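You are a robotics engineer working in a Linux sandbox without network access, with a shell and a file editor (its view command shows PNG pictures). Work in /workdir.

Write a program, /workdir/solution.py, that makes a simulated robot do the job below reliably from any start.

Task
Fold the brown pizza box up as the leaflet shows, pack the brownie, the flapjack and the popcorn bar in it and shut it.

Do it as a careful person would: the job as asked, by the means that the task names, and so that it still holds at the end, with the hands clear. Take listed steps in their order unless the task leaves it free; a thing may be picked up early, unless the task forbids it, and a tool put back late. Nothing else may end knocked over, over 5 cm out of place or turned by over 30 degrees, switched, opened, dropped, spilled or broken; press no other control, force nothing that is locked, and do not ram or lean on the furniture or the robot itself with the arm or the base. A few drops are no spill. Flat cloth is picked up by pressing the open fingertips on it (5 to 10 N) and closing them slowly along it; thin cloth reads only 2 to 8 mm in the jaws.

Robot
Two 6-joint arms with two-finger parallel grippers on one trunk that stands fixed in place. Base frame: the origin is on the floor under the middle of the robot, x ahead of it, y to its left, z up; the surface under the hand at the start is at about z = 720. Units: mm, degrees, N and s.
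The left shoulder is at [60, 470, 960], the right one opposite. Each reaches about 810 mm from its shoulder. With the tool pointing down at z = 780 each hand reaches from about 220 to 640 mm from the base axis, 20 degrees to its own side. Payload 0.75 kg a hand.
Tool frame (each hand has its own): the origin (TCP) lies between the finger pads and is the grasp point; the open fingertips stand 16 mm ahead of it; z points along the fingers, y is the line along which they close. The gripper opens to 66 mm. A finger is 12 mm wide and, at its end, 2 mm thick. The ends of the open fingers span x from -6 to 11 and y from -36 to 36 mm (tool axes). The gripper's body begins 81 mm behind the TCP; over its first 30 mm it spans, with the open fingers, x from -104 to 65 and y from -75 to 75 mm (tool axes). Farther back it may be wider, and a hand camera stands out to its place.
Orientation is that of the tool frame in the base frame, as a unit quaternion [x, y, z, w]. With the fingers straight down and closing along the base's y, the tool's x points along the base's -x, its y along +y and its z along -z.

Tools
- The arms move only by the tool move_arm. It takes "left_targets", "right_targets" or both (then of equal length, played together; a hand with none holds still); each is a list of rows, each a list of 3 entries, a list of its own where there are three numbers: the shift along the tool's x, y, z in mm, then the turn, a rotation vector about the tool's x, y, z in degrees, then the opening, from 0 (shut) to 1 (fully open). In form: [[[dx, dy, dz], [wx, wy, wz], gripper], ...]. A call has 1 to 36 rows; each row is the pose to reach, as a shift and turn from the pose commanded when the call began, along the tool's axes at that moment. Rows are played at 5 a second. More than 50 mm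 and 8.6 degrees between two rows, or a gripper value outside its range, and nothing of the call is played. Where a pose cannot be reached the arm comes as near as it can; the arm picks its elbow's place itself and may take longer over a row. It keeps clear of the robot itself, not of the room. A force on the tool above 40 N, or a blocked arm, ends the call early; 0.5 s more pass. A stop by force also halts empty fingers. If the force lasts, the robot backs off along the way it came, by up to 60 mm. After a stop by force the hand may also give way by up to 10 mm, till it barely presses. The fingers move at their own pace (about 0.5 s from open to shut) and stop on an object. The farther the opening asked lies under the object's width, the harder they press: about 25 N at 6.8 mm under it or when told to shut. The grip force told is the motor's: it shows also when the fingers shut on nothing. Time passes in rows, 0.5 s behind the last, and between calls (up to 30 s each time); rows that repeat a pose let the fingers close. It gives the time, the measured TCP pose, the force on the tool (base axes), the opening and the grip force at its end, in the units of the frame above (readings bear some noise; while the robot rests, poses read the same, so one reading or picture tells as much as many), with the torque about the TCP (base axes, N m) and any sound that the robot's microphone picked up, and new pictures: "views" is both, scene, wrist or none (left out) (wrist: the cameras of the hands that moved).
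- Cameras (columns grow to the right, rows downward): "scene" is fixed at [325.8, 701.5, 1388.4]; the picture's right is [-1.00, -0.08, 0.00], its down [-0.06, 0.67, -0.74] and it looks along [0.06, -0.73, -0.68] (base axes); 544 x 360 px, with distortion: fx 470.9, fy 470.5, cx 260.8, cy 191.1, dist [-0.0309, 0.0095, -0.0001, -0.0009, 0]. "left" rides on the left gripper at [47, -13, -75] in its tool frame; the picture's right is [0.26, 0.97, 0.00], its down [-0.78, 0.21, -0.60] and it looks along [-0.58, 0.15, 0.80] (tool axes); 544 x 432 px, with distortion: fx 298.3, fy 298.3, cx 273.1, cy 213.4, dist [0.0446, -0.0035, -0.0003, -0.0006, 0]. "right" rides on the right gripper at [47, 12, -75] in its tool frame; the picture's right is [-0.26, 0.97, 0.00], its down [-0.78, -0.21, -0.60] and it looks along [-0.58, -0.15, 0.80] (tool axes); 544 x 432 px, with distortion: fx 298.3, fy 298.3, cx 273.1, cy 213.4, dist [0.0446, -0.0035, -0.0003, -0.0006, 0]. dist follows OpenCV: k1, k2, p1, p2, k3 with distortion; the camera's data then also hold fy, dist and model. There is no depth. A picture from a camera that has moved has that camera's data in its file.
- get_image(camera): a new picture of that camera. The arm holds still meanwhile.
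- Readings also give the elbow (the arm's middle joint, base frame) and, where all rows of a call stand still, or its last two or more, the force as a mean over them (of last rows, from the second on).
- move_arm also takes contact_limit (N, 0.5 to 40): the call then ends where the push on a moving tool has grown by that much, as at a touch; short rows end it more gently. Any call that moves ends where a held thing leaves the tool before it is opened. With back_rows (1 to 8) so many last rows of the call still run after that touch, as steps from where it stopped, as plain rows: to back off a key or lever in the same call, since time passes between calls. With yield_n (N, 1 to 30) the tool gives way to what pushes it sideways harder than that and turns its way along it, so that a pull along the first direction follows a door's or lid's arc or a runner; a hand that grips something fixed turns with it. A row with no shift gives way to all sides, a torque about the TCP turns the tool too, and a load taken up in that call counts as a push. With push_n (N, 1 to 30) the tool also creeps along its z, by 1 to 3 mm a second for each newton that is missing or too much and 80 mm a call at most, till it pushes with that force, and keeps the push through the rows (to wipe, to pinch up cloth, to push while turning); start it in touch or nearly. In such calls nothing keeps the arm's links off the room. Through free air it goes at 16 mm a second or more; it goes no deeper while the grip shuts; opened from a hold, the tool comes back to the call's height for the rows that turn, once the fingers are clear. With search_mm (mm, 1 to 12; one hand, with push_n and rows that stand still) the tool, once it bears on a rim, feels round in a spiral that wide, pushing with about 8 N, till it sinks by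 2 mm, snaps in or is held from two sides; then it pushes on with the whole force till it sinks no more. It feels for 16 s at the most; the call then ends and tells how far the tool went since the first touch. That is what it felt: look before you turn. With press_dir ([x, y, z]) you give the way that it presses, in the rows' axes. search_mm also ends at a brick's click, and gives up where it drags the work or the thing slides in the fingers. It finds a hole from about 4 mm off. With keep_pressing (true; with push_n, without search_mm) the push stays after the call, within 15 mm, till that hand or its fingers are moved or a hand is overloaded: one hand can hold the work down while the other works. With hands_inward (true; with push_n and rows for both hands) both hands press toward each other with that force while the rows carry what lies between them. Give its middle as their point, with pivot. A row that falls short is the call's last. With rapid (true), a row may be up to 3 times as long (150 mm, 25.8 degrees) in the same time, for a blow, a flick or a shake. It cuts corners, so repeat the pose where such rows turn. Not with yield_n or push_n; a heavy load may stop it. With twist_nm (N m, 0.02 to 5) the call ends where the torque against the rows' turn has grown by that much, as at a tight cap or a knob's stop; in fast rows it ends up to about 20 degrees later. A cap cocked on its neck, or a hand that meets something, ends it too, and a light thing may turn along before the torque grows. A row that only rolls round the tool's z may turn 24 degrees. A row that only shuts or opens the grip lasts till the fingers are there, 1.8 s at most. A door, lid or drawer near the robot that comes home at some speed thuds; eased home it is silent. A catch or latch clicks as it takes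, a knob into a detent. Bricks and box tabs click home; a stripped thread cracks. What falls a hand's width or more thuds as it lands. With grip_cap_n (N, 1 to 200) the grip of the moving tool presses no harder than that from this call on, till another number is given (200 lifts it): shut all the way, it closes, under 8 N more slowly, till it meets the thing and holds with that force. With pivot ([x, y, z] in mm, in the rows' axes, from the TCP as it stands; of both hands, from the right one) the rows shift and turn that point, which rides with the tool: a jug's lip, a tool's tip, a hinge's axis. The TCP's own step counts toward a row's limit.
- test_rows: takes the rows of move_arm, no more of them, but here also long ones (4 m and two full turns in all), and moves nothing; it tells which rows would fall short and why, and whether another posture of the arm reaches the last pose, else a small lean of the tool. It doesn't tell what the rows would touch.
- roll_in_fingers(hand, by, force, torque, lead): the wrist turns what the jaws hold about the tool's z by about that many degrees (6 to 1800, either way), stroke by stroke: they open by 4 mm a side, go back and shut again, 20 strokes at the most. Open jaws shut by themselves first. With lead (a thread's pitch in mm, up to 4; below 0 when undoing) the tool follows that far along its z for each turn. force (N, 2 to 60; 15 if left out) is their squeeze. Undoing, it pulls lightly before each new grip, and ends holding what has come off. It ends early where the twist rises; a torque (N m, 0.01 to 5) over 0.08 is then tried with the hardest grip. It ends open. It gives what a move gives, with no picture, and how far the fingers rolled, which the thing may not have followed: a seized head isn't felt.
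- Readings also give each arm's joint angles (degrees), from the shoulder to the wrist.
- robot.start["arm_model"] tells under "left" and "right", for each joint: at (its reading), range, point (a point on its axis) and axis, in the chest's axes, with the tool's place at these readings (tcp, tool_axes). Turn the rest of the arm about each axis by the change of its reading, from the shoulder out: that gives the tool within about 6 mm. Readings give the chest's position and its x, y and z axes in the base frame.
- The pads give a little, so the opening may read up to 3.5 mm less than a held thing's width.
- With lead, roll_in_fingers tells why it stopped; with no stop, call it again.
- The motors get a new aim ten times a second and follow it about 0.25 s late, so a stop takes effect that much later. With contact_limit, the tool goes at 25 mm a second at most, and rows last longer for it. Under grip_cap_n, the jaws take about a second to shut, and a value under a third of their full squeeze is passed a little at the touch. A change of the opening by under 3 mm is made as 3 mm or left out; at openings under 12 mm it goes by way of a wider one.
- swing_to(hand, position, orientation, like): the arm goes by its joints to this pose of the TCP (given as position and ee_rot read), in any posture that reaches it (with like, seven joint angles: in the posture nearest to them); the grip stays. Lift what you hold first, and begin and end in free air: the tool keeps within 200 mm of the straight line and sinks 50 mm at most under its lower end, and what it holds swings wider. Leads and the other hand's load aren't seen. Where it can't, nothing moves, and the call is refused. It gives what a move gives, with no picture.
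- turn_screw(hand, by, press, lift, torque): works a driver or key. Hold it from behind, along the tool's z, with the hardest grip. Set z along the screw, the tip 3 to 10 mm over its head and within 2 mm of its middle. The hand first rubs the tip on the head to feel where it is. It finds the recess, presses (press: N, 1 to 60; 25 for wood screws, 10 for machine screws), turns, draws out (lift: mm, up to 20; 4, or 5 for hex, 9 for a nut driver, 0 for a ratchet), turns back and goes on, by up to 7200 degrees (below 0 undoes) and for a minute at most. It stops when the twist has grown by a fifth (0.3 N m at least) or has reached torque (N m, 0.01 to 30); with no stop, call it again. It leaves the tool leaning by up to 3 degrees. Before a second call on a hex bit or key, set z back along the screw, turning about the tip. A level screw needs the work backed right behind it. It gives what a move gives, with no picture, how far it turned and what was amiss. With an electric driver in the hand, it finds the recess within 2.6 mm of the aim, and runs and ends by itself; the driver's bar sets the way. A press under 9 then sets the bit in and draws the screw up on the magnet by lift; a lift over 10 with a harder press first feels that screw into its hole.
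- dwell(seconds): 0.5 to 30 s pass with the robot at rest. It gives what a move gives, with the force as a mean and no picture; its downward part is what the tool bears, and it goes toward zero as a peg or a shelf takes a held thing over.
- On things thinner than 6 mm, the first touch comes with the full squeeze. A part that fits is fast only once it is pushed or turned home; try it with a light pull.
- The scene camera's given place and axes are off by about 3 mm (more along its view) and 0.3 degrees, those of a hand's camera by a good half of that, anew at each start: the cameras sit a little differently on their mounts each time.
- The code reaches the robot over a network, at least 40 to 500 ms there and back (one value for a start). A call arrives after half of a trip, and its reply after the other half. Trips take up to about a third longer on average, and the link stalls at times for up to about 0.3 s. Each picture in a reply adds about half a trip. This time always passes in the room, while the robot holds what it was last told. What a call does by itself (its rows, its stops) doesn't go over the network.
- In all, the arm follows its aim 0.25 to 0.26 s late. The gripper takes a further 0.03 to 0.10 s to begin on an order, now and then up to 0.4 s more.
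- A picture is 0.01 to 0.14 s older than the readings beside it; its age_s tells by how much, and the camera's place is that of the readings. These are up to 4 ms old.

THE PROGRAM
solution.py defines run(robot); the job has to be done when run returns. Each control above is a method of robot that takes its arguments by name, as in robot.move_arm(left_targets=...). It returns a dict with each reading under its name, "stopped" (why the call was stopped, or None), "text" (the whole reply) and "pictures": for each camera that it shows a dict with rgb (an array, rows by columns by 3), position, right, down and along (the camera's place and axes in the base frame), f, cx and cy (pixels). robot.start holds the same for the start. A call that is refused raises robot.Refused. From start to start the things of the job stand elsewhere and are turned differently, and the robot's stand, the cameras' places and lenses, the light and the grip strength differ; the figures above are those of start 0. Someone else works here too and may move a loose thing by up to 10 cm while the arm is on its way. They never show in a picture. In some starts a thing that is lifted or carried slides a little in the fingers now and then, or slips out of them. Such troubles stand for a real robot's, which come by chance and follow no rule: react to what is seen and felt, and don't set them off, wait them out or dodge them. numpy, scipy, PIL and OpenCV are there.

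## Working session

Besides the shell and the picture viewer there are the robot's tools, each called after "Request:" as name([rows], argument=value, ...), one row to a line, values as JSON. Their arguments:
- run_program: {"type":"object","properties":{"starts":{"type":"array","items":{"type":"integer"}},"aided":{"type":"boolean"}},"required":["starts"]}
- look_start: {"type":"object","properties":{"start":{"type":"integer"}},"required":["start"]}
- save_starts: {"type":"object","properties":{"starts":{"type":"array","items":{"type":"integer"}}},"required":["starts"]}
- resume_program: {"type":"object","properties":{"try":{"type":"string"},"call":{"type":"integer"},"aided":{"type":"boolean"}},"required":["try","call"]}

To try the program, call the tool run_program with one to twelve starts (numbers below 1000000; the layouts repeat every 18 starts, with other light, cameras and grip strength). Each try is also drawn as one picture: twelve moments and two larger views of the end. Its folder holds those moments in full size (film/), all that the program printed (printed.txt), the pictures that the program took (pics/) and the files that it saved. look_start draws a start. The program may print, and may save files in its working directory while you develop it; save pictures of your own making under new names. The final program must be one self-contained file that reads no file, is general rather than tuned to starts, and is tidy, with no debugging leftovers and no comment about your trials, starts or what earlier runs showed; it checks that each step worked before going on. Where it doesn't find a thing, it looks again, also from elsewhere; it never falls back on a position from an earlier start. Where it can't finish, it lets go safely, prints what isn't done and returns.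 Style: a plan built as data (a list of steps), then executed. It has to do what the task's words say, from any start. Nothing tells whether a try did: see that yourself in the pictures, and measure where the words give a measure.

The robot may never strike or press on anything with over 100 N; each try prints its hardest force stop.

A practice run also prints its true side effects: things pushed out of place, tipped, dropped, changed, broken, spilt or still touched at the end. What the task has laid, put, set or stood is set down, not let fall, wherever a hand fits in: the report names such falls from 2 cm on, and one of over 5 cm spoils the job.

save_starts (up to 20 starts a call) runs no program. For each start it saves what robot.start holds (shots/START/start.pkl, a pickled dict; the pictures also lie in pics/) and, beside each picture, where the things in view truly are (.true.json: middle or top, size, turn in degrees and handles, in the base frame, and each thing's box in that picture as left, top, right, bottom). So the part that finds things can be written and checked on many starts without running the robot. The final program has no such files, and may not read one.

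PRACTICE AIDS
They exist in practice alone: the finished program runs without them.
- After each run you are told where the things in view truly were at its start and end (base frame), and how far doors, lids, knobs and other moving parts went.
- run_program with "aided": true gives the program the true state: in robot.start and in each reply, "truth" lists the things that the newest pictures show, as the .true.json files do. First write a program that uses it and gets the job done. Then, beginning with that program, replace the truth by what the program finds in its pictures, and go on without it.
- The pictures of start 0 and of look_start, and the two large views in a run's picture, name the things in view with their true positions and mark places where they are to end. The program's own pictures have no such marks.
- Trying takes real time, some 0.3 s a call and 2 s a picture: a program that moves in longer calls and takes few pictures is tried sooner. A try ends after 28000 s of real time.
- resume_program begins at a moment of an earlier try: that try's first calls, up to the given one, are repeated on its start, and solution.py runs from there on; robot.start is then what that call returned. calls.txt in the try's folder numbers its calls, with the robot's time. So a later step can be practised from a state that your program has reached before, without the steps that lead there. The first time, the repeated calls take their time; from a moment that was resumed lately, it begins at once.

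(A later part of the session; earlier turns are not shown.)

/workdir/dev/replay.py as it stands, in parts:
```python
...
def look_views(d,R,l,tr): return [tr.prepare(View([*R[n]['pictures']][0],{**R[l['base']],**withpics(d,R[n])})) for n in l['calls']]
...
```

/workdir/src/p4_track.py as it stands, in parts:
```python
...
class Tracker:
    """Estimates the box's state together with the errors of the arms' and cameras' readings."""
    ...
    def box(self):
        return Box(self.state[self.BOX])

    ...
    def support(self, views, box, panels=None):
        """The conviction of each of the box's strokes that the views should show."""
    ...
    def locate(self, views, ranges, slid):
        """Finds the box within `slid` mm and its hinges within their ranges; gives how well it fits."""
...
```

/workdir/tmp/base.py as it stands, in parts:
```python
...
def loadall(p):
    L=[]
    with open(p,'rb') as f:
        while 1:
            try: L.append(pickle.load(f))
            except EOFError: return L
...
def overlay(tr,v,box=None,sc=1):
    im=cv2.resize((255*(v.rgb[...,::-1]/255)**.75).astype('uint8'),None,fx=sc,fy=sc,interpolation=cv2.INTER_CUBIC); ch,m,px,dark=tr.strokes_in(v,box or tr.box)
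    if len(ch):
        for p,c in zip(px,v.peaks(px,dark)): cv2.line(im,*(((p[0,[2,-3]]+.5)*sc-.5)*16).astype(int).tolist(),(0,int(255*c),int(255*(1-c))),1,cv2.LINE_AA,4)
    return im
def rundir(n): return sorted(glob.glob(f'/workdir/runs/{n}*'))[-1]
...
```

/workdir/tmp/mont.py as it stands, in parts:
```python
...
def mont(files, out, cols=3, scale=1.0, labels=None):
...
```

```bash
cd /workdir; cat src/p5_rig.py src/p6_plan.py; grep -nE '^(def|class|[A-Z_, ]+ =)' src/p1_kin.py
```

```text
# ---------------------------------------------------------- moving the arms

JOINT_FRICTION = np.radians([0.22, 0.65, 0.45, 0.15, 0.15, 0.35])
JOINT_STIFFNESS = vec(85, 360, 290, 85, 50, 10.4) * 1000
FRICTION_TORQUE = vec(0.6, 2.0, 2.8, 0, 0, 0) * 1000
MOST_ROWS, MOST_READ_FORCE = 36, 30.0


class Trouble(Exception):
    """A move or a step did not go as planned."""


class Pose:
    """A true pose of a tool, the opening of its jaws and the force that it is to exert."""

    def __init__(self, pos, rot, opening, push=(0, 0, 0)):
        self.pos, self.rot, self.opening, self.push = pos, rot, opening, np.asarray(push, float)

    @staticmethod
    def at(box, tip, rot, opening, push=(0, 0, 0)):
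        """The pose with the point between the fingertips at `tip`; all is given in the box frame."""
        return Pose(box.to_base(tip - rot @ TIP), box.axes @ rot, opening, box.axes @ push)

    def but(self, shift=(0, 0, 0), opening=None, push=None):
        return Pose(self.pos + shift, self.rot, self.opening if opening is None else opening,
                    self.push if push is None else push)

    def toward(self, other, share):
        return Pose(self.pos + share * (other.pos - self.pos), self.rot @ spin(share * rotvec(self.rot.T @ other.rot)),
                    self.opening + share * (other.opening - self.opening), self.push + share * (other.push - self.push))

    def rows_to(self, other, pace):
        angle = np.degrees(np.linalg.norm(rotvec(self.rot.T @ other.rot)))
        return int(max(np.linalg.norm(other.pos - self.pos) / pace, angle / min(2 + pace / 4, 6.5),
                       np.linalg.norm(other.push - self.push) / 5)) + 1


class Arm:
    """Turns true poses into commands, allowing for reading errors, friction and the joints' softness."""

    def __init__(self, hand, tracker, reply):
        self.hand, self.tracker, self.most_force = hand, tracker, MOST_READ_FORCE
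        self.droop = np.radians([0, 1.0, 0, 0, 0.2, 0])
        self.restart(reply, FULL_OPEN)

    def measured(self, reply):
        true = self.tracker.true_joints(self.hand, read_joints(reply, self.hand))
        return Pose(*forward(self.hand, true), reply[self.hand + "_grip_width"])

    def restart(self, reply, opening):
        self.joints, self.sense = read_joints(reply, self.hand), np.zeros(6)
        self.command = forward(self.hand, self.joints)
        self.pose = self.measured(reply).but(opening=opening)

    def stopped(self, reply):
        if "force" in str(reply["stopped"]):
            self.most_force = max(self.most_force - 2, 22)
        self.restart(reply, self.pose.opening)

    def readings_for(self, pose):
        return inverse(self.hand, pose.pos, pose.rot) - self.tracker.true_joints(self.hand, 0)

    def reaches(self, pose):
        return within_limits(self.readings_for(pose))

    def leeway(self, poses):
        """Degrees to the nearest limit of a joint along these poses."""
        pos, rot = np.array([pose.pos for pose in poses]), np.array([pose.rot for pose in poses])
        q = inverse(self.hand, pos.reshape(-1, 3), rot.reshape(-1, 3, 3)).reshape(*pos.shape[:-1], 6)
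        q = np.unwrap(q - self.tracker.true_joints(self.hand, 0), axis=0)
        return np.degrees(np.minimum(q - JOINT_LOW, JOINT_HIGH - q).min((0, -1)))

    def swing(self, start, goal):
        """The way to the goal along which all joints turn evenly."""
        a, b = (inverse(self.hand, pose.pos, pose.rot) for pose in (start, goal))
        shares = np.linspace(0, 1, int(np.degrees(abs(b - a).max()) / 12) + 2)[1:]
        return [Pose(*forward(self.hand, a + share * (b - a)), goal.opening) for share in shares]

    def rows(self, poses):
        start, axes = self.command
        rows = []
        for self.pose in poses:
            joints = self.readings_for(self.pose)
            self.sense = np.clip(self.sense + (joints - self.joints) / np.radians(0.15), -1, 1)
            self.joints = joints
            levers, push = jacobian(self.hand, joints, TIP)[:3].T, self.pose.push
            drag = np.linalg.pinv(levers) @ (self.sense * FRICTION_TORQUE)
            while np.linalg.norm(push + drag) > self.most_force and np.linalg.norm(push) > 10:
                push = 0.95 * push
            give = levers @ push / JOINT_STIFFNESS
            pos, rot = self.command = forward(self.hand, joints - self.droop + self.sense * JOINT_FRICTION + give)
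            rows.append([((pos - start) @ axes).tolist(), np.degrees(rotvec(axes.T @ rot)).tolist(),
                         float(np.clip(self.pose.opening / FULL_OPEN, 0, 1))])
        return rows

    def learn(self, reply):
        """Called at rest in free air: what the joints still lack is asked for from now on."""
        self.droop += 0.8 * (read_joints(reply, self.hand) - self.joints)


class Rig:
    """Both arms and the cameras."""

    def __init__(self, robot):
        self.robot, self.reply, self.clicks = robot, robot.start, 0
        self.tracker = Tracker({hand: measure_mount(View(hand, robot.start)) for hand in HANDS})
        self.arms = {hand: Arm(hand, self.tracker, robot.start) for hand in HANDS}

    def measured(self, hand):
        return self.arms[hand].measured(self.reply)

    def move(self, paths, pace=30.0, hold=0, free=False, carrying=False, **options):
        """Plays a list of poses for each hand; the k-th poses of both are reached together."""
        poses = {hand: [self.arms[hand].pose] for hand in paths}
        for k in range(max(map(len, paths.values()))):
            legs = {hand: (poses[hand][-1], path[min(k, len(path) - 1)]) for hand, path in paths.items()}
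            count = max(a.rows_to(b, pace) for a, b in legs.values())
            for hand, (a, b) in legs.items():
                poses[hand] += [a.toward(b, (i + 1) / count) for i in range(count)]
        poses = {hand: path[1:] + path[-1:] * hold for hand, path in poses.items()}
        for hand, path in poses.items():
            if not all(map(self.arms[hand].reaches, path)):
                raise Trouble(f"the {hand} arm does not reach")
        while any(poses.values()):
            targets = {hand + "_targets": self.arms[hand].rows(path[:MOST_ROWS]) for hand, path in poses.items()}
            self.reply = self.robot.move_arm(**targets, **options)
            self.clicks += self.reply["text"].count("click")
            stop = self.reply["stopped"] or ""
            if stop or "short" in self.reply["text"]:
                for hand in paths:
                    self.arms[hand].stopped(self.reply)
                if carrying or "left the tool" not in stop:
                    raise Trouble(f"a move was cut short ({stop})")
            row = re.search(r"row (\d+)", stop)
            poses = {hand: path[int(row[1]) if row else MOST_ROWS:] for hand, path in poses.items()}
        if free:
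            for hand in paths:
                if not self.arms[hand].pose.push.any():
                    self.arms[hand].learn(self.reply)

    def settle(self, hand):
        """Rows count from the last command, so this gives the arm one that is known exactly."""
        pos, rot = self.arms[hand].command
        self.reply = self.robot.swing_to(hand=hand, position=pos.tolist(),
                                         orientation=Rotation.from_matrix(rot).as_quat().tolist())

    def views(self, *cameras):
        """These cameras' pictures, from the last reply if it has them."""
        replies = [self.reply if name in self.reply.get("pictures", {}) else self.robot.get_image(camera=name)
                   for name in cameras]
        return [self.tracker.prepare(View(name, {**self.reply, **reply})) for name, reply in zip(cameras, replies)]


# ------------------------------------------------- keeping clear of things

def fill(corners, step):
    """Points spread over a flat convex polygon and along its rim."""
    rim = np.vstack([np.linspace(a, b, int(np.linalg.norm(b - a) / step) + 1, endpoint=False)
                     for a, b in zip(corners, np.roll(corners, -1, 0))])
    middle = rim.mean(0)
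    rings = int(np.linalg.norm(rim - middle, axis=1).min() / (1.5 * step))
    return np.vstack([rim] + [middle + (k + 0.5) / (rings + 0.5) * (rim[::2] - middle) for k in range(rings)])


def wires(shape, step=20.0):
    """Points along the lines that join a shape's corners."""
    return np.vstack([np.linspace(a, b, int(np.linalg.norm(b - a) / step) + 2)
                      for i, a in enumerate(shape) for b in shape[:i] if np.isclose(a, b).sum() == 2] + [shape])


PANEL_POINTS = [fill(panel.corners, 15) for panel in PANELS]
BODY_BLOCKS = np.array([(shape.min(0), shape.max(0)) for shape in hand_shapes(0)[2:]])
BODY_POINTS = np.unique(np.vstack([wires(shape) for shape in hand_shapes(0)[2:]]), axis=0)
FINGER_FACES = np.unique(ConvexHull(finger_shape(1, 0)).equations.round(4), axis=0)
PLATFORM = fill(np.array([(x, y, 833) for x, y in ((130, -560), (181, -560), (181, 560), (130, 560))]), 18)


def box_points(box):
    return np.vstack([points @ rot.T + shift for points, rot, shift in zip(PANEL_POINTS, box.rots, box.shifts)])


def arm_points(hand, pose):
    _, _, joints, axes = chain(hand, inverse(hand, pose.pos, pose.rot))
    around = 40 * np.array([axes[1], np.cross(axes[1], axes[3])])
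    forearm = np.linspace(joints[2], joints[3], 8)[:, None] + np.vstack([around, -around])
    local = np.vstack([BODY_POINTS, *hand_shapes(pose.opening)[:2]])
    return np.vstack([pose.pos + local @ pose.rot.T, *forearm])


def clearance(hand, pose, points, fingers=True):
    """The distance, up to 60 mm, between the points and the arm in this pose."""
    local = (points - pose.pos) @ pose.rot
    local = local[(abs(local - (-23, 0, -100)) < (150, 136, 176)).all(1)]
    outside = np.maximum(np.maximum(BODY_BLOCKS[:, :1] - local, local - BODY_BLOCKS[:, 1:]), 0)
    gap = np.sqrt((outside ** 2).sum(2).min(initial=3600))
    if fingers:
        local[:, 1] = abs(local[:, 1]) - pose.opening / 2
        gap = (local @ FINGER_FACES[:, :3].T + FINGER_FACES[:, 3]).max(1).min(initial=gap)
    elbow, wrist = chain(hand, inverse(hand, pose.pos, pose.rot))[2][2:4]
    high = points[points[:, 2] > wrist[2] - 100] - wrist
    along = np.clip(high @ (elbow - wrist) / FOREARM ** 2, 0, 1)
    return (np.linalg.norm(high - along[:, None] * (elbow - wrist), axis=1) - 45).min(initial=gap)


def some(poses):
    return poses[:2] + poses[:1:-max(len(poses) // 7, 1)][::-1]


class Room:
    """What stands around the box: points to keep the arms from, and the table that it takes up."""

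    def __init__(self, surfaces, blank):
        """The table is trusted only a little beyond where the blank lay on it."""
        self.points, self.last_y = np.vstack([PLATFORM, *surfaces]), box_points(blank)[:, 1].min() - 10
        self.least_x = np.clip(335, blank.origin[0] - 90, blank.origin[0] - 20)
        fence = np.linspace((0, self.last_y - 110, 0), (900, self.last_y - 110, 0), 90)
        self.taken = cKDTree(np.vstack([fence, *surfaces])[:, :2])

    def gaps(self, box, places):
        """How far the box would lie from other things in each of these places."""
        outline = np.vstack([box.corners(panel.name) for panel in PANELS])
        outline = fill(box.to_box(outline[ConvexHull(outline[:, :2]).vertices]), 20)
        points = np.array([(outline @ turn(Z, yaw).T)[:, :2] + (x, y) for x, y, yaw in places])
        return self.taken.query(points, distance_upper_bound=30)[0].min(1)

    def ease(self, arm, poses, solid, card, other=(), least=-np.inf):
        """How freely the arm takes these poses; from 1 on it has all the room that it should have."""
        ease = arm.leeway(poses) / 6
        for pose in some(poses):
            if ease <= least:
                break
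            ease = min(ease, clearance(arm.hand, pose, solid) / 10, (pose.pos[1] - self.last_y) / 10,
                       clearance(arm.hand, pose, card, fingers=False) / 6,
                       ((BODY_POINTS @ pose.rot[2]).min() + pose.pos[2] - TABLE_Z) / 10,
                       clearance(arm.hand, pose, other) / 30 if len(other) else ease)
        return ease


def raised(hand, pose, height):
    """The pose lifted to at least this height, and drawn in if that takes it beyond reach."""
    pose = pose.but(Z * max(TABLE_Z + height - pose.pos[2], 0), push=(0, 0, 0))
    while inverse(hand, pose.pos, pose.rot)[2] < JOINT_LOW[2] + np.radians(5):
        pose = pose.but(5 * unit(SHOULDER[hand] - pose.pos) * (1, 1, 0))
    return pose


def route(arm, goal, points):
    """A way through free air to the goal, or None."""
    ends = np.array([arm.pose.pos, goal.pos])
    needed = np.array([clearance(arm.hand, pose, points) for pose in (arm.pose, goal)]) - 4
    for height in (0, 120, 180, 250, 330):
        start, end = raised(arm.hand, arm.pose, height), raised(arm.hand, goal, height)
        for stops in ([start, end], [start, parked(arm.hand), end]):
            way = [start] + [pose for a, b in zip(stops, stops[1:]) for pose in arm.swing(a, b)] + [goal]
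            poses = (a.toward(b, share) for a, b in zip([arm.pose] + way, way)
                     for share in np.linspace(0, 1, a.rows_to(b, 25) + 1)[1:])
            if all(arm.reaches(pose) and clearance(arm.hand, pose, points)
                   > min(25, *(needed + 0.2 * np.maximum(np.linalg.norm(ends - pose.pos, axis=1) - 60, 0)))
                   for pose in poses):
                return way
    return None


def hand_rot(closing, lean=0.0, toward=0.0):
    """Fingers down and closing along one bearing, the hand then leaning toward another."""
    y = vec(cos(closing), sin(closing), 0)
    return turn(vec(-sin(toward), cos(toward), 0), lean) @ np.column_stack([np.cross(Z, y), y, -Z])


def parked(hand):
    if hand == "left":
        return Pose(vec(310, 300, 960), hand_rot(15), FULL_OPEN)
    return Pose(vec(330, -480, 1000), hand_rot(165), FULL_OPEN)


15:TABLE_Z = 720.0
16:HANDS = ("left", "right")
21:def vec(*values):
25:def unit(v):
29:def sin(angle):
33:def cos(angle):
37:def bearing(v):
41:def spin(rotvec):
46:def turn(axis, angle):
50:def rotvec(matrix):
54:X, Y, Z = np.eye(3)
59:SHOULDER = {"left": vec(60, 470, 960), "right": vec(60, -470, 960)}
60:UPPER_ARM, FOREARM, HAND_LENGTH = vec(59.55, 0, 300), 300.0, 199.75
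61:JOINT_SIGNS = {"left": vec(-1, 1, 1, -1, 1, -1), "right": np.ones(6)}
62:JOINT_LOW = np.radians([-170, -98, 24, -170, 8, -171])
63:JOINT_HIGH = np.radians([170, 68, 168, 170, 122, 171])
64:FULL_OPEN = 66.0
67:def chain(hand, q):
81:def forward(hand, q):
85:def jacobian(hand, q, point=(0, 0, 0)):
90:def inverse(hand, pos, rot):
104:def within_limits(q):
108:def read_joints(reply, hand):
```

```bash
cd /workdir; ps aux | grep -E 'loc.py' | grep -v grep | wc -l; python3 - <<'E'
import re
for l in open('tmp/loc1.txt'):
    print(l[:18], re.findall(r'![^,]*|HIT[^,]*|FAILED[^,]*',l)[:8], l.strip()[-110:])
E
```

```text
3
0: 1083s (203) FS= []  15.]), ([-216., -164.,   16.])], [([ 3., 54., 15.]), ([ 1.,  8., 15.]), ([  1., -41.,  15.])], back=91 lid=91
1: 1135s (202) FS= [] .]), ([ -91., -308.,   16.])], [([ 1., 53., 15.]), ([-0.,  8., 15.]), ([  1., -42.,  15.])], -, back=90 lid=91
2: 1146s (294) FS= ["HIT['leaflet/far wing:5']", "HIT['leaflet/far wing:2']"]  15.]), ([  44., -438.,   16.])], [([ 3., 51., 15.]), ([ 1.,  7., 15.]), ([  2., -40.,  15.])], back=90 lid=91
3: 1195s (249) FS= []  15.]), ([-131., -191.,   16.])], [([ 1., 56., 15.]), ([ 1.,  8., 15.]), ([  1., -41.,  15.])], back=90 lid=91
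4: 789s (225) FS=1 ['!a move was cut short (force)', '!a move was cut short (force)', 'FAILED 10\n'] nt=90 top=90 inner=90 NS=90 NFE=90 FS=90 FFE=90, FW=25, FW=37, FW=81, !a move was cut short (force), FAILED 10
5: 1189s (294) FS= ["HIT['left rail/far front ear:8']", "HIT['leaflet/lid:5']", "HIT['leaflet/lid:9']", "HIT['leaflet/lid:3']", "HIT['leaflet/lid:1']"]  15.]), ([  23., -199.,   16.])], [([ 0., 52., 15.]), ([ 0.,  6., 15.]), ([  2., -41.,  15.])], back=90 lid=91
6: 1279s (227) FS= ["HIT['left rail/far front ear:7']", "HIT['left rail/near front ear:8']", "HIT['leaflet/far wing:6']", "HIT['leaflet/far wing:1']", "HIT['leaflet/far wing:4']"]  15.]), ([ 109., -364.,   16.])], [([ 2., 58., 15.]), ([ 3.,  9., 15.]), ([ -1., -39.,  15.])], back=90 lid=91
7: 1031s (161) FS= ["HIT['leaflet/far wing:1']", "HIT['leaflet/far wing:1']"]  15.]), ([ -64., -292.,   16.])], [([ 2., 58., 15.]), ([ 0.,  9., 15.]), ([  2., -41.,  15.])], back=90 lid=91
8: 1106s (141) FS= ['!a move was cut short (force)', "HIT['leaflet/lid:1']"] , ([ -35., -241.,   16.])], [([ 1., 53., 15.]), ([-1., 10., 15.]), ([  1., -41.,  15.])], -, -, back=90 lid=91
9: 1010s (112) FS= ['!a move was cut short (force)']  15.]), ([-162., -216.,   16.])], [([ 3., 54., 15.]), ([ 1.,  8., 15.]), ([  2., -42.,  15.])], back=90 lid=91
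10: 1335s (194) FS []  15.]), ([-244., -240.,   16.])], [([-2., 52., 15.]), ([-3.,  6., 15.]), ([ -4., -42.,  15.])], back=90 lid=91
11: 1107s (172) FS []  15.]), ([-178., -317.,   16.])], [([ 1., 52., 15.]), ([ 1.,  8., 15.]), ([  1., -41.,  15.])], back=91 lid=91
```

```bash
cd /workdir; pkill -f dev/loc.py; export OMP_NUM_THREADS=1; time python3 dev/replay.py '026_start[04]' | cut -c1-150
```

```text
s/026_start0 n36 fit [64.5 67.3 75.2] t0.6 lost2 bad4 e1.0
  11 s1 rls fit0.85 e[ 0.8 -2.9 -0.4] FFE* -6/-1 p0.86/64
  17 s2 rs fit0.77 e[ 3.7 -3.4 -0.5]  p0.99/13
  19 s3 rls fit0.75 e[-0.5  0.2  0.3] NFE* -22/-34 p0.67/43
  25 s6 lrs fit0.71 e[ 0.2 -0.1 -0.7] NS 102/92 p0.84/16
  33 s8 ls fit0.81 e[ 5.8 -0.5 -0.9]  p0.86/61
  35 s9 lrs fit0.67 e[ 0.1  0.9 -0.1] FFE 84/95 NFE 82/96 FS 86/69 ti 187/41 p0.66/92
s/026_start4 n104 fit [64.5 69.5 79.8] t0.5 lost4 bad13 e1.1
  51 s8 rs fit0.81 e[1.3 1.2 0.3] ti -4/8 p0.90/51
  53 s8 rs fit0.85 e[1.3 0.6 0.6] ti 6/12 p0.91/50
  57 s9 lrs fit0.70 e[-0.4 -0.   0.6] NFE 82/98 front* 95/60 FFE 82/95 ti 187/36 p0.71/49
  67 s10 rs fit0.83 e[-0.5  0.8  0.5] FW* 23/32 p0.81/35
  69 s10 rs fit0.85 e[-3.3  0.7  0.3] FW* 83/36 p0.75/36
  71 s10 rs fit0.79 e[-1.6  0.9  0.4] FW* 31/37 p0.97/37
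  81 s11 rs fit0.83 e[0.1 0.2 0.2] NW* 9/21 p0.95/35
  83 s11 rs fit0.78 e[-0.7  0.9 -0.2] NW* 35/28 p0.51/33
  92 s12 r fit0.47 e[-0.   1.9  0.3] 
  93 s12 rs fit0.81 e[-1.8  0.2  0.4] flap* 18/24 p0.92/36
  96 s12 r fit0.66 e[ 4.3  1.7 -0.3] 
  97 s12 rs fit0.69 e[12.5 17.4 -0.1] flap* 26/57 p0.53/37
  99 s12 rs fit0.76 e[-2.8  6.7 -0.5] flap* 83/94 p0.78/33
  101 s12 rs fit0.69 e[-3.2 16.3 -0.1] flap* 123/103 p0.57/33
  103 s13 rls fit0.82 e[ 0.6  1.9 -0.2] flap 98/85 p0.81/13
real	0m52.637s
user	1m12.348s
sys	0m0.915s
```

```bash
cd /workdir; export OMP_NUM_THREADS=1; cat > tmp/pick.py <<'E'
# pick.py RUN k,k,k : overlays (own estimate) for single looks, starting from the logged prior
exec(open('/workdir/dev/replay.py').read().split("def one")[0])
d=rundir(sys.argv[1]); R=loadall(d+'/log.pkl'); L=loadall(d+'/looks.pkl'); ims=[]
for k in map(int,sys.argv[2].split(',')):
    l=L[k]; tr=Tracker(l['mounts']); tr.state,tr.spread=[x.copy() for x in l['prior']]
    vs=look_views(d,R,l,tr); fit=tr.locate(vs,dict(l['ranges']),l['slid'])
    print(k,l['tag'],round(fit,2),tr.box.state[:3]-l['box']-l['bias'],{n:(round(tr.box[n]),round(l['ang'][n]),tuple(np.round(r))) for n,r in l['ranges'].items()})
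    ims+=[cv2.resize(overlay(tr,v),(544,432)) for v in vs if v.name in os.environ.get('C','left right')]
mont(ims,'/workdir/tmp/a.png',3,1)
E
python3 tmp/pick.py 026_start4 51,69,81,93,97,101
```

```text
51 s8 0.83 [1.3 0.8 0.5] {'top': (1, 10, (np.float64(-6.0), np.float64(61.0))), 'inner': (2, -1, (np.float64(-6.0), np.float64(61.0)))}
69 s10 0.87 [-1.8 -0.1  0.5] {'far wing': (30, 36, (np.float64(26.0), np.float64(84.0)))}
81 s11 0.83 [-0.8  0.3  0.3] {'near wing': (11, 21, (np.float64(-6.0), np.float64(71.0)))}
93 s12 0.73 [ 2.7 11.3  0.4] {'flap': (69, 24, (np.float64(-6.0), np.float64(68.0)))}
97 s12 0.69 [12.6 17.4 -0.1] {'flap': (26, 57, (np.float64(24.0), np.float64(84.0)))}
101 s12 0.69 [-3.1 16.3 -0.1] {'flap': (122, 103, (np.float64(88.0), np.float64(119.0)))}
```

View /workdir/tmp/a.png

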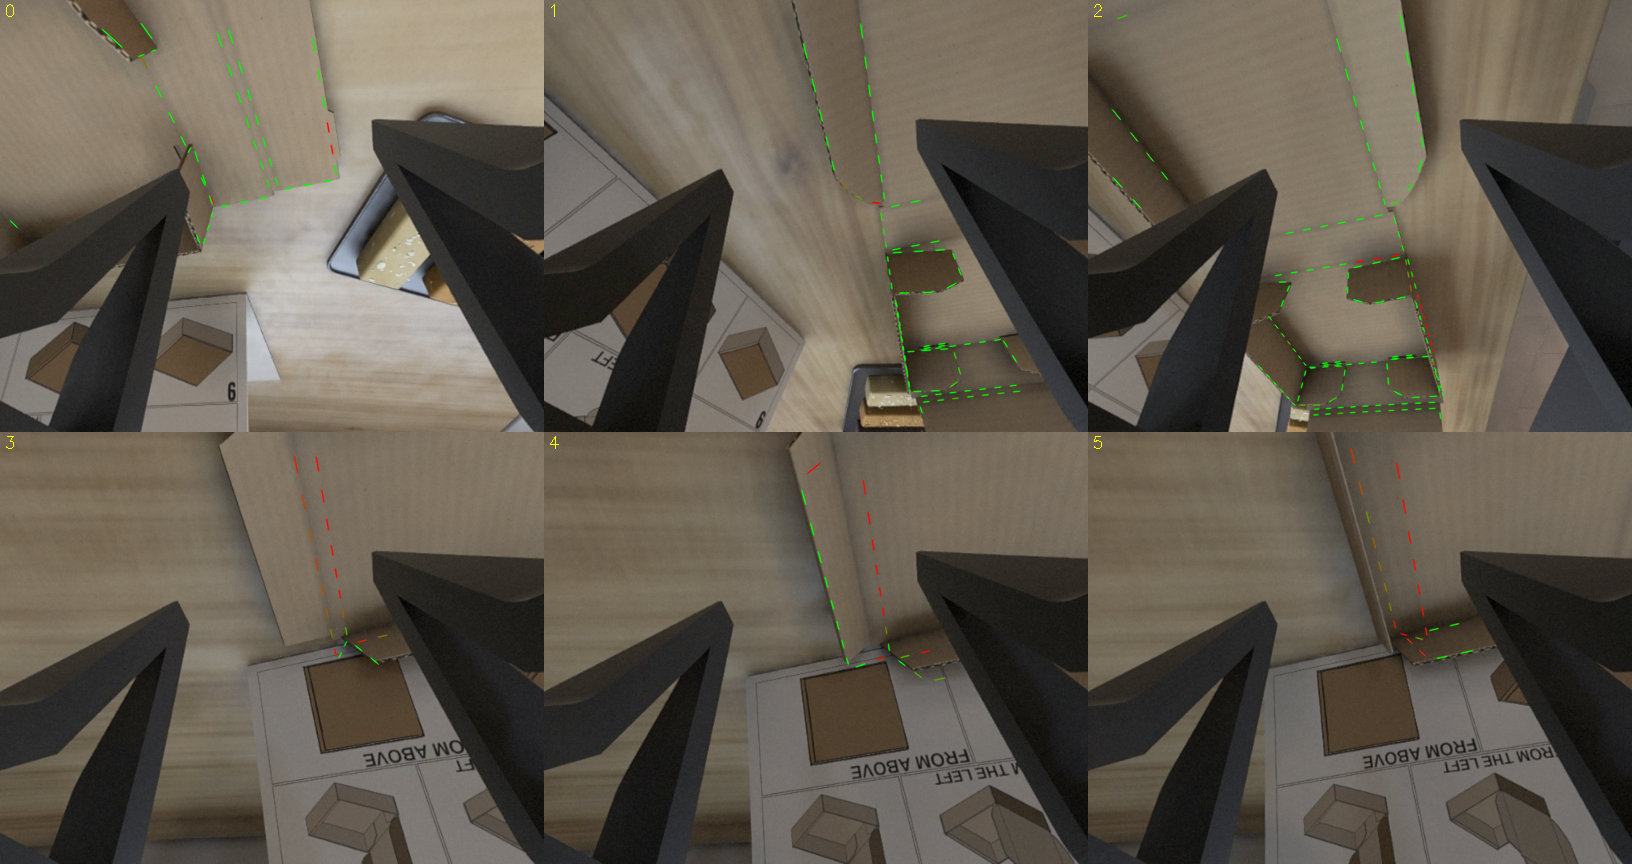

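```bash
cd /workdir; export OMP_NUM_THREADS=1; sed -i "s/tuple(np.round(r))/np.round(r).tolist()/; s/ims+=\[cv2.resize(overlay(tr,v),(544,432)) for v in vs/ims+=[cv2.resize(overlay(tr,v,sc=2)[100:532,250:794] if v.name=='scene' else overlay(tr,v),(544,432)) for v in vs/" tmp/pick.py; C='scene right' python3 tmp/pick.py 026_start4 91,92,93,101; grep -n 's12' runs/026_start4/log.txt | grep TRUE | cut -c1-120 | head -12
```

```text
91 s11 0.83 [-1.1  0.8  0.6] {'near wing': (102, 102, [76.0, 119.0])}
92 s12 0.47 [1.  1.2 0.1] {}
93 s12 0.73 [ 2.7 11.3  0.4] {'flap': (69, 24, [-6.0, 68.0])}
101 s12 0.69 [-3.1 16.3 -0.1] {'flap': (122, 103, [88.0, 119.0])}
638:476 t0 s12 get  TRUE [467.0, -87.0, 722.0] 194.0 t0 NW=102 FW=93 NBE=91 FBE=94 NS=87 FS=84 
648:485 t0 s12 get  TRUE [463.0, -82.0, 722.0] 195.0 t0 flap=24 NW=102 FW=93 NBE=91 FBE=94 NS=87 
649:486 t0 s12 get  TRUE [463.0, -82.0, 722.0] 195.0 t0 flap=24 NW=102 FW=93 NBE=91 FBE=94 NS=87 
653:488 t0 s12 get  TRUE [463.0, -82.0, 722.0] 195.0 t0 flap=24 NW=102 FW=93 NBE=91 FBE=94 NS=87 FS=84 
660:494 t0 s12 get  TRUE [459.0, -54.0, 725.0] 195.0 t2 flap=30 NW=102 lid=1 FW=93 back=1 NBE=91 FBE=93 top=37 
661:495 t0 s12 get  TRUE [459.0, -54.0, 725.0] 195.0 t2 flap=30 NW=102 lid=1 FW=93 back=1 NBE=91 FBE=93 top=37 
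665:497 t0 s12 get  TRUE [459.0, -54.0, 725.0] 195.0 t2 flap=30 lid=1 NW=102 FW=93 back=1 NBE=91 FBE=93 NS=87 
672:503 t0 s12 get  TRUE [460.0, -46.0, 725.0] 195.0 t2 flap=57 NW=102 lid=1 FW=93 back=1 NBE=91 FBE=93 top=37 
673:504 t0 s12 get  TRUE [460.0, -46.0, 725.0] 195.0 t2 flap=57 NW=102 lid=1 FW=93 back=1 NBE=91 FBE=93 top=37 
677:506 t0 s12 get  TRUE [460.0, -46.0, 725.0] 195.0 t2 flap=57 NW=102 lid=1 FW=93 back=1 NBE=91 FBE=93 NS=87 
683:511 t0 s12 get  TRUE [465.0, -49.0, 721.0] 195.0 t0 flap=94 NW=102 FW=93 NBE=91 FBE=93 NS=87 
684:512 t0 s12 get  TRUE [465.0, -49.0, 721.0] 195.0 t0 flap=94 NW=102 FW=93 NBE=91 FBE=93 NS=87 
```

View /workdir/tmp/a.png

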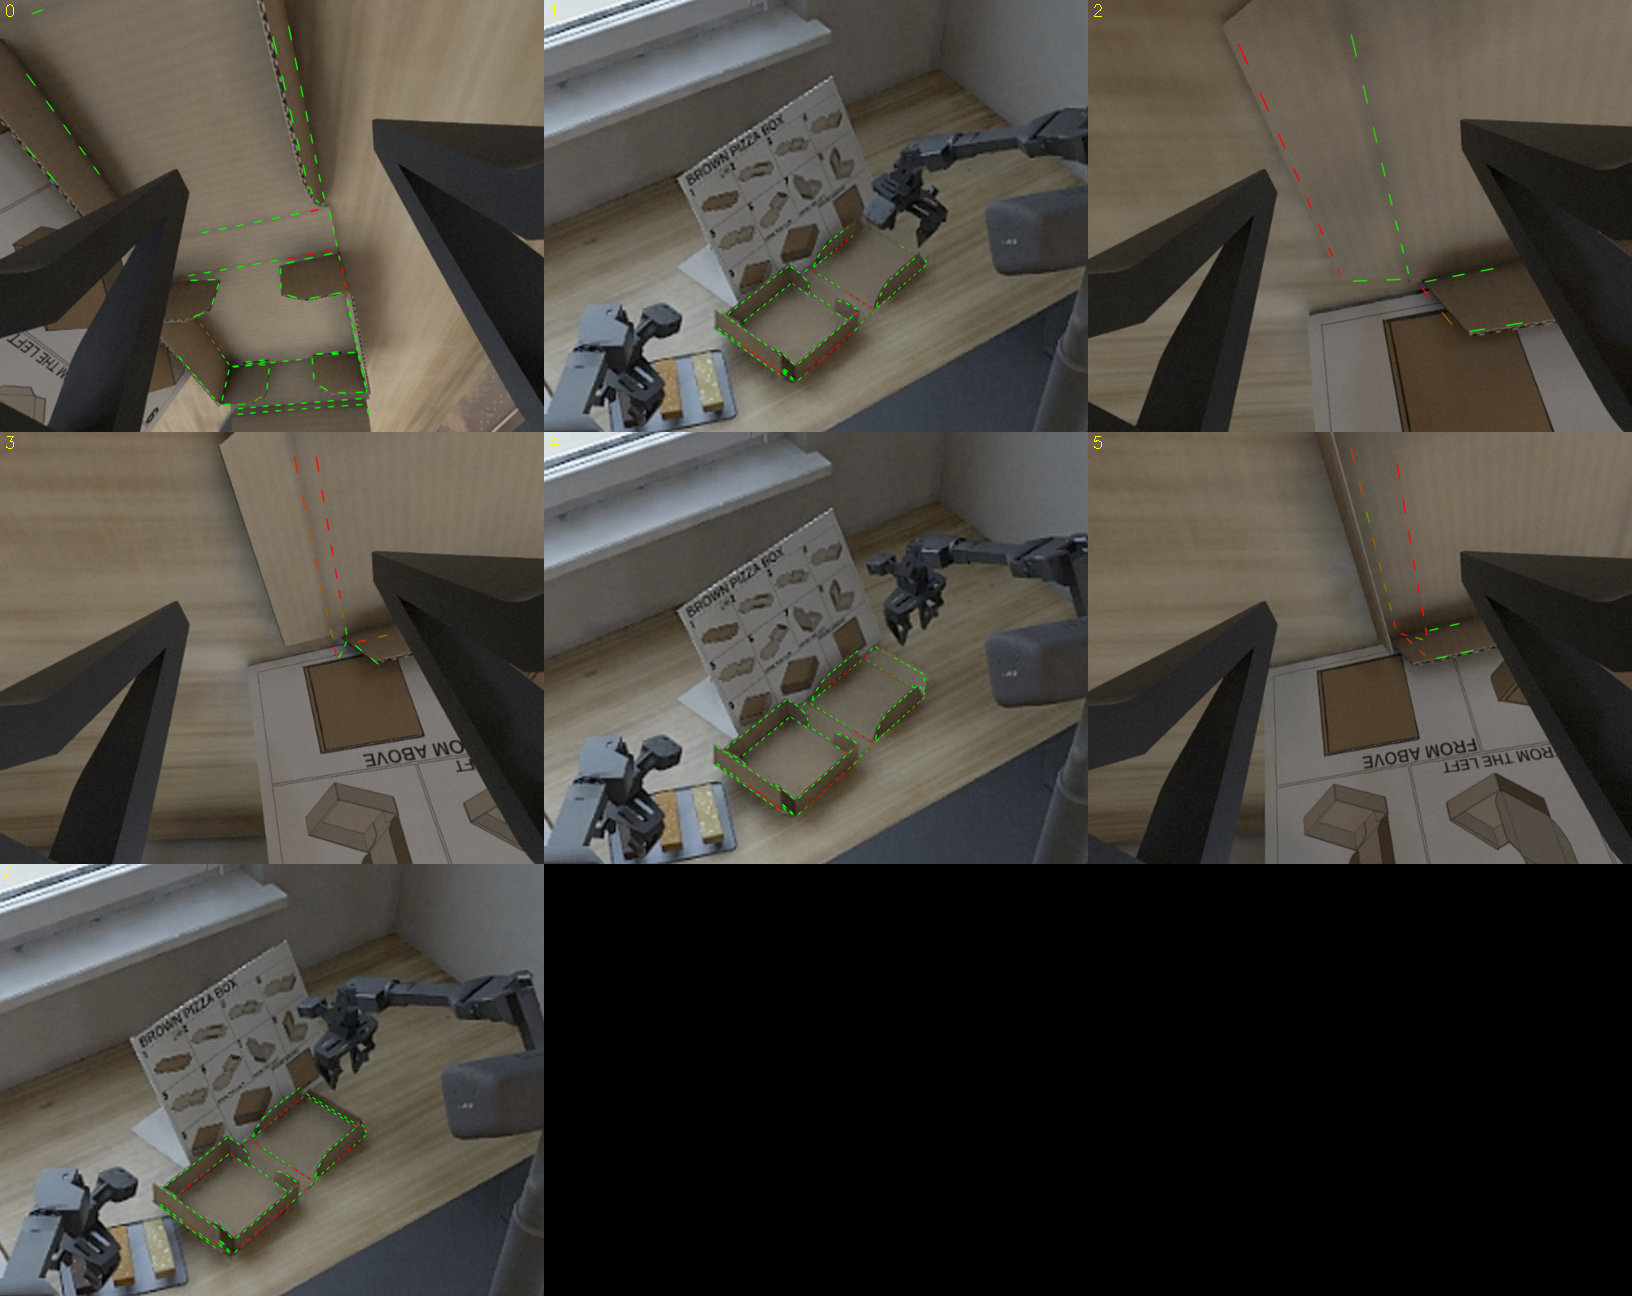

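```bash
cd /workdir; export OMP_NUM_THREADS=1; cat > tmp/close.py <<'E'
# close looks (slid 3): fit from the logged prior, and robustness to a 2 mm prior error
exec(open('/workdir/dev/replay.py').read().split("def one")[0])
def one(d):
    R=loadall(d+'/log.pkl'); L=loadall(d+'/looks.pkl'); o=[]
    for k,l in enumerate(L):
        if l['slid']!=3 or l['tag'] not in os.environ.get('T','s0 s2 s8 s10 s11 s12').split(): continue
        tr=Tracker(l['mounts']); tr.state,tr.spread=[x.copy() for x in l['prior']]
        vs=look_views(d,R,l,tr); fit=tr.locate(vs,{},3); sp=tr.support(vs,tr.box)
        o.append((d[-2:],k,l['tag'],sp.mean(),len(sp)))
    return o
import multiprocessing as mp
A=sum(mp.Pool(2).map(one,sorted(glob.glob('/workdir/runs/026_start*'))),[])
for t in dict.fromkeys(a[2] for a in A):
    B=[a for a in A if a[2]==t]; print(t,len(B),np.percentile([a[3]*100 for a in B],[0,10,50]),np.percentile([a[4] for a in B],[0,50]),[(a[0],a[1]) for a in sorted(B,key=lambda a:a[3])[:3]])
E
time python3 tmp/close.py; python3 - <<'E'
exec(open('/workdir/dev/replay.py').read().split("def one")[0])
d=rundir('026_start4'); R=loadall(d+'/log.pkl'); L=loadall(d+'/looks.pkl'); l=L[92]
tr=Tracker(l['mounts']); tr.state,tr.spread=[x.copy() for x in l['prior']]; vs=look_views(d,R,l,tr); a=overlay(tr,vs[0],sc=2); tr.locate(vs,{},3); b=overlay(tr,vs[0],sc=2); print(tr.box.state)
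cv2.imwrite('tmp/a.png',np.clip((np.hstack([a[:700,200:900],b[:700,200:900]]).astype(float)-50)*2.2,0,255))
E
```

```text
s0 31 [74.9 76.  85. ] [34. 45.] [('t4', 8), ('t0', 6), ('t9', 10)]
s2 24 [75.2 79.3 87.1] [44.  54.5] [('t0', 12), ('t4', 26), ('t0', 16)]
s8 28 [66.1 71.3 77.8] [27. 37.] [('12', 34), ('12', 32), ('11', 34)]
s10 55 [78.3 83.1 90. ] [42. 65.] [('t9', 46), ('t9', 48), ('t9', 50)]
s11 40 [54.3 62.8 85. ] [15.  75.5] [('t9', 66), ('t9', 64), ('t8', 92)]
s12 26 [52.8 57.6 76.5] [20.  24.5] [('t3', 62), ('10', 72), ('t4', 92)]
[467.5 -91.5 193.8  57.   36.8  -0.4   0.    0.    0.5  86.9  97.4  90.9 102.3  84.4  94.7  93.5  92.7]
real	0m14.000s
user	0m24.250s
sys	0m0.945s
[ WARN:0@0.635] global loadsave.cpp:1063 imwrite_ Unsupported depth image for selected encoder is fallbacked to CV_8U.
```

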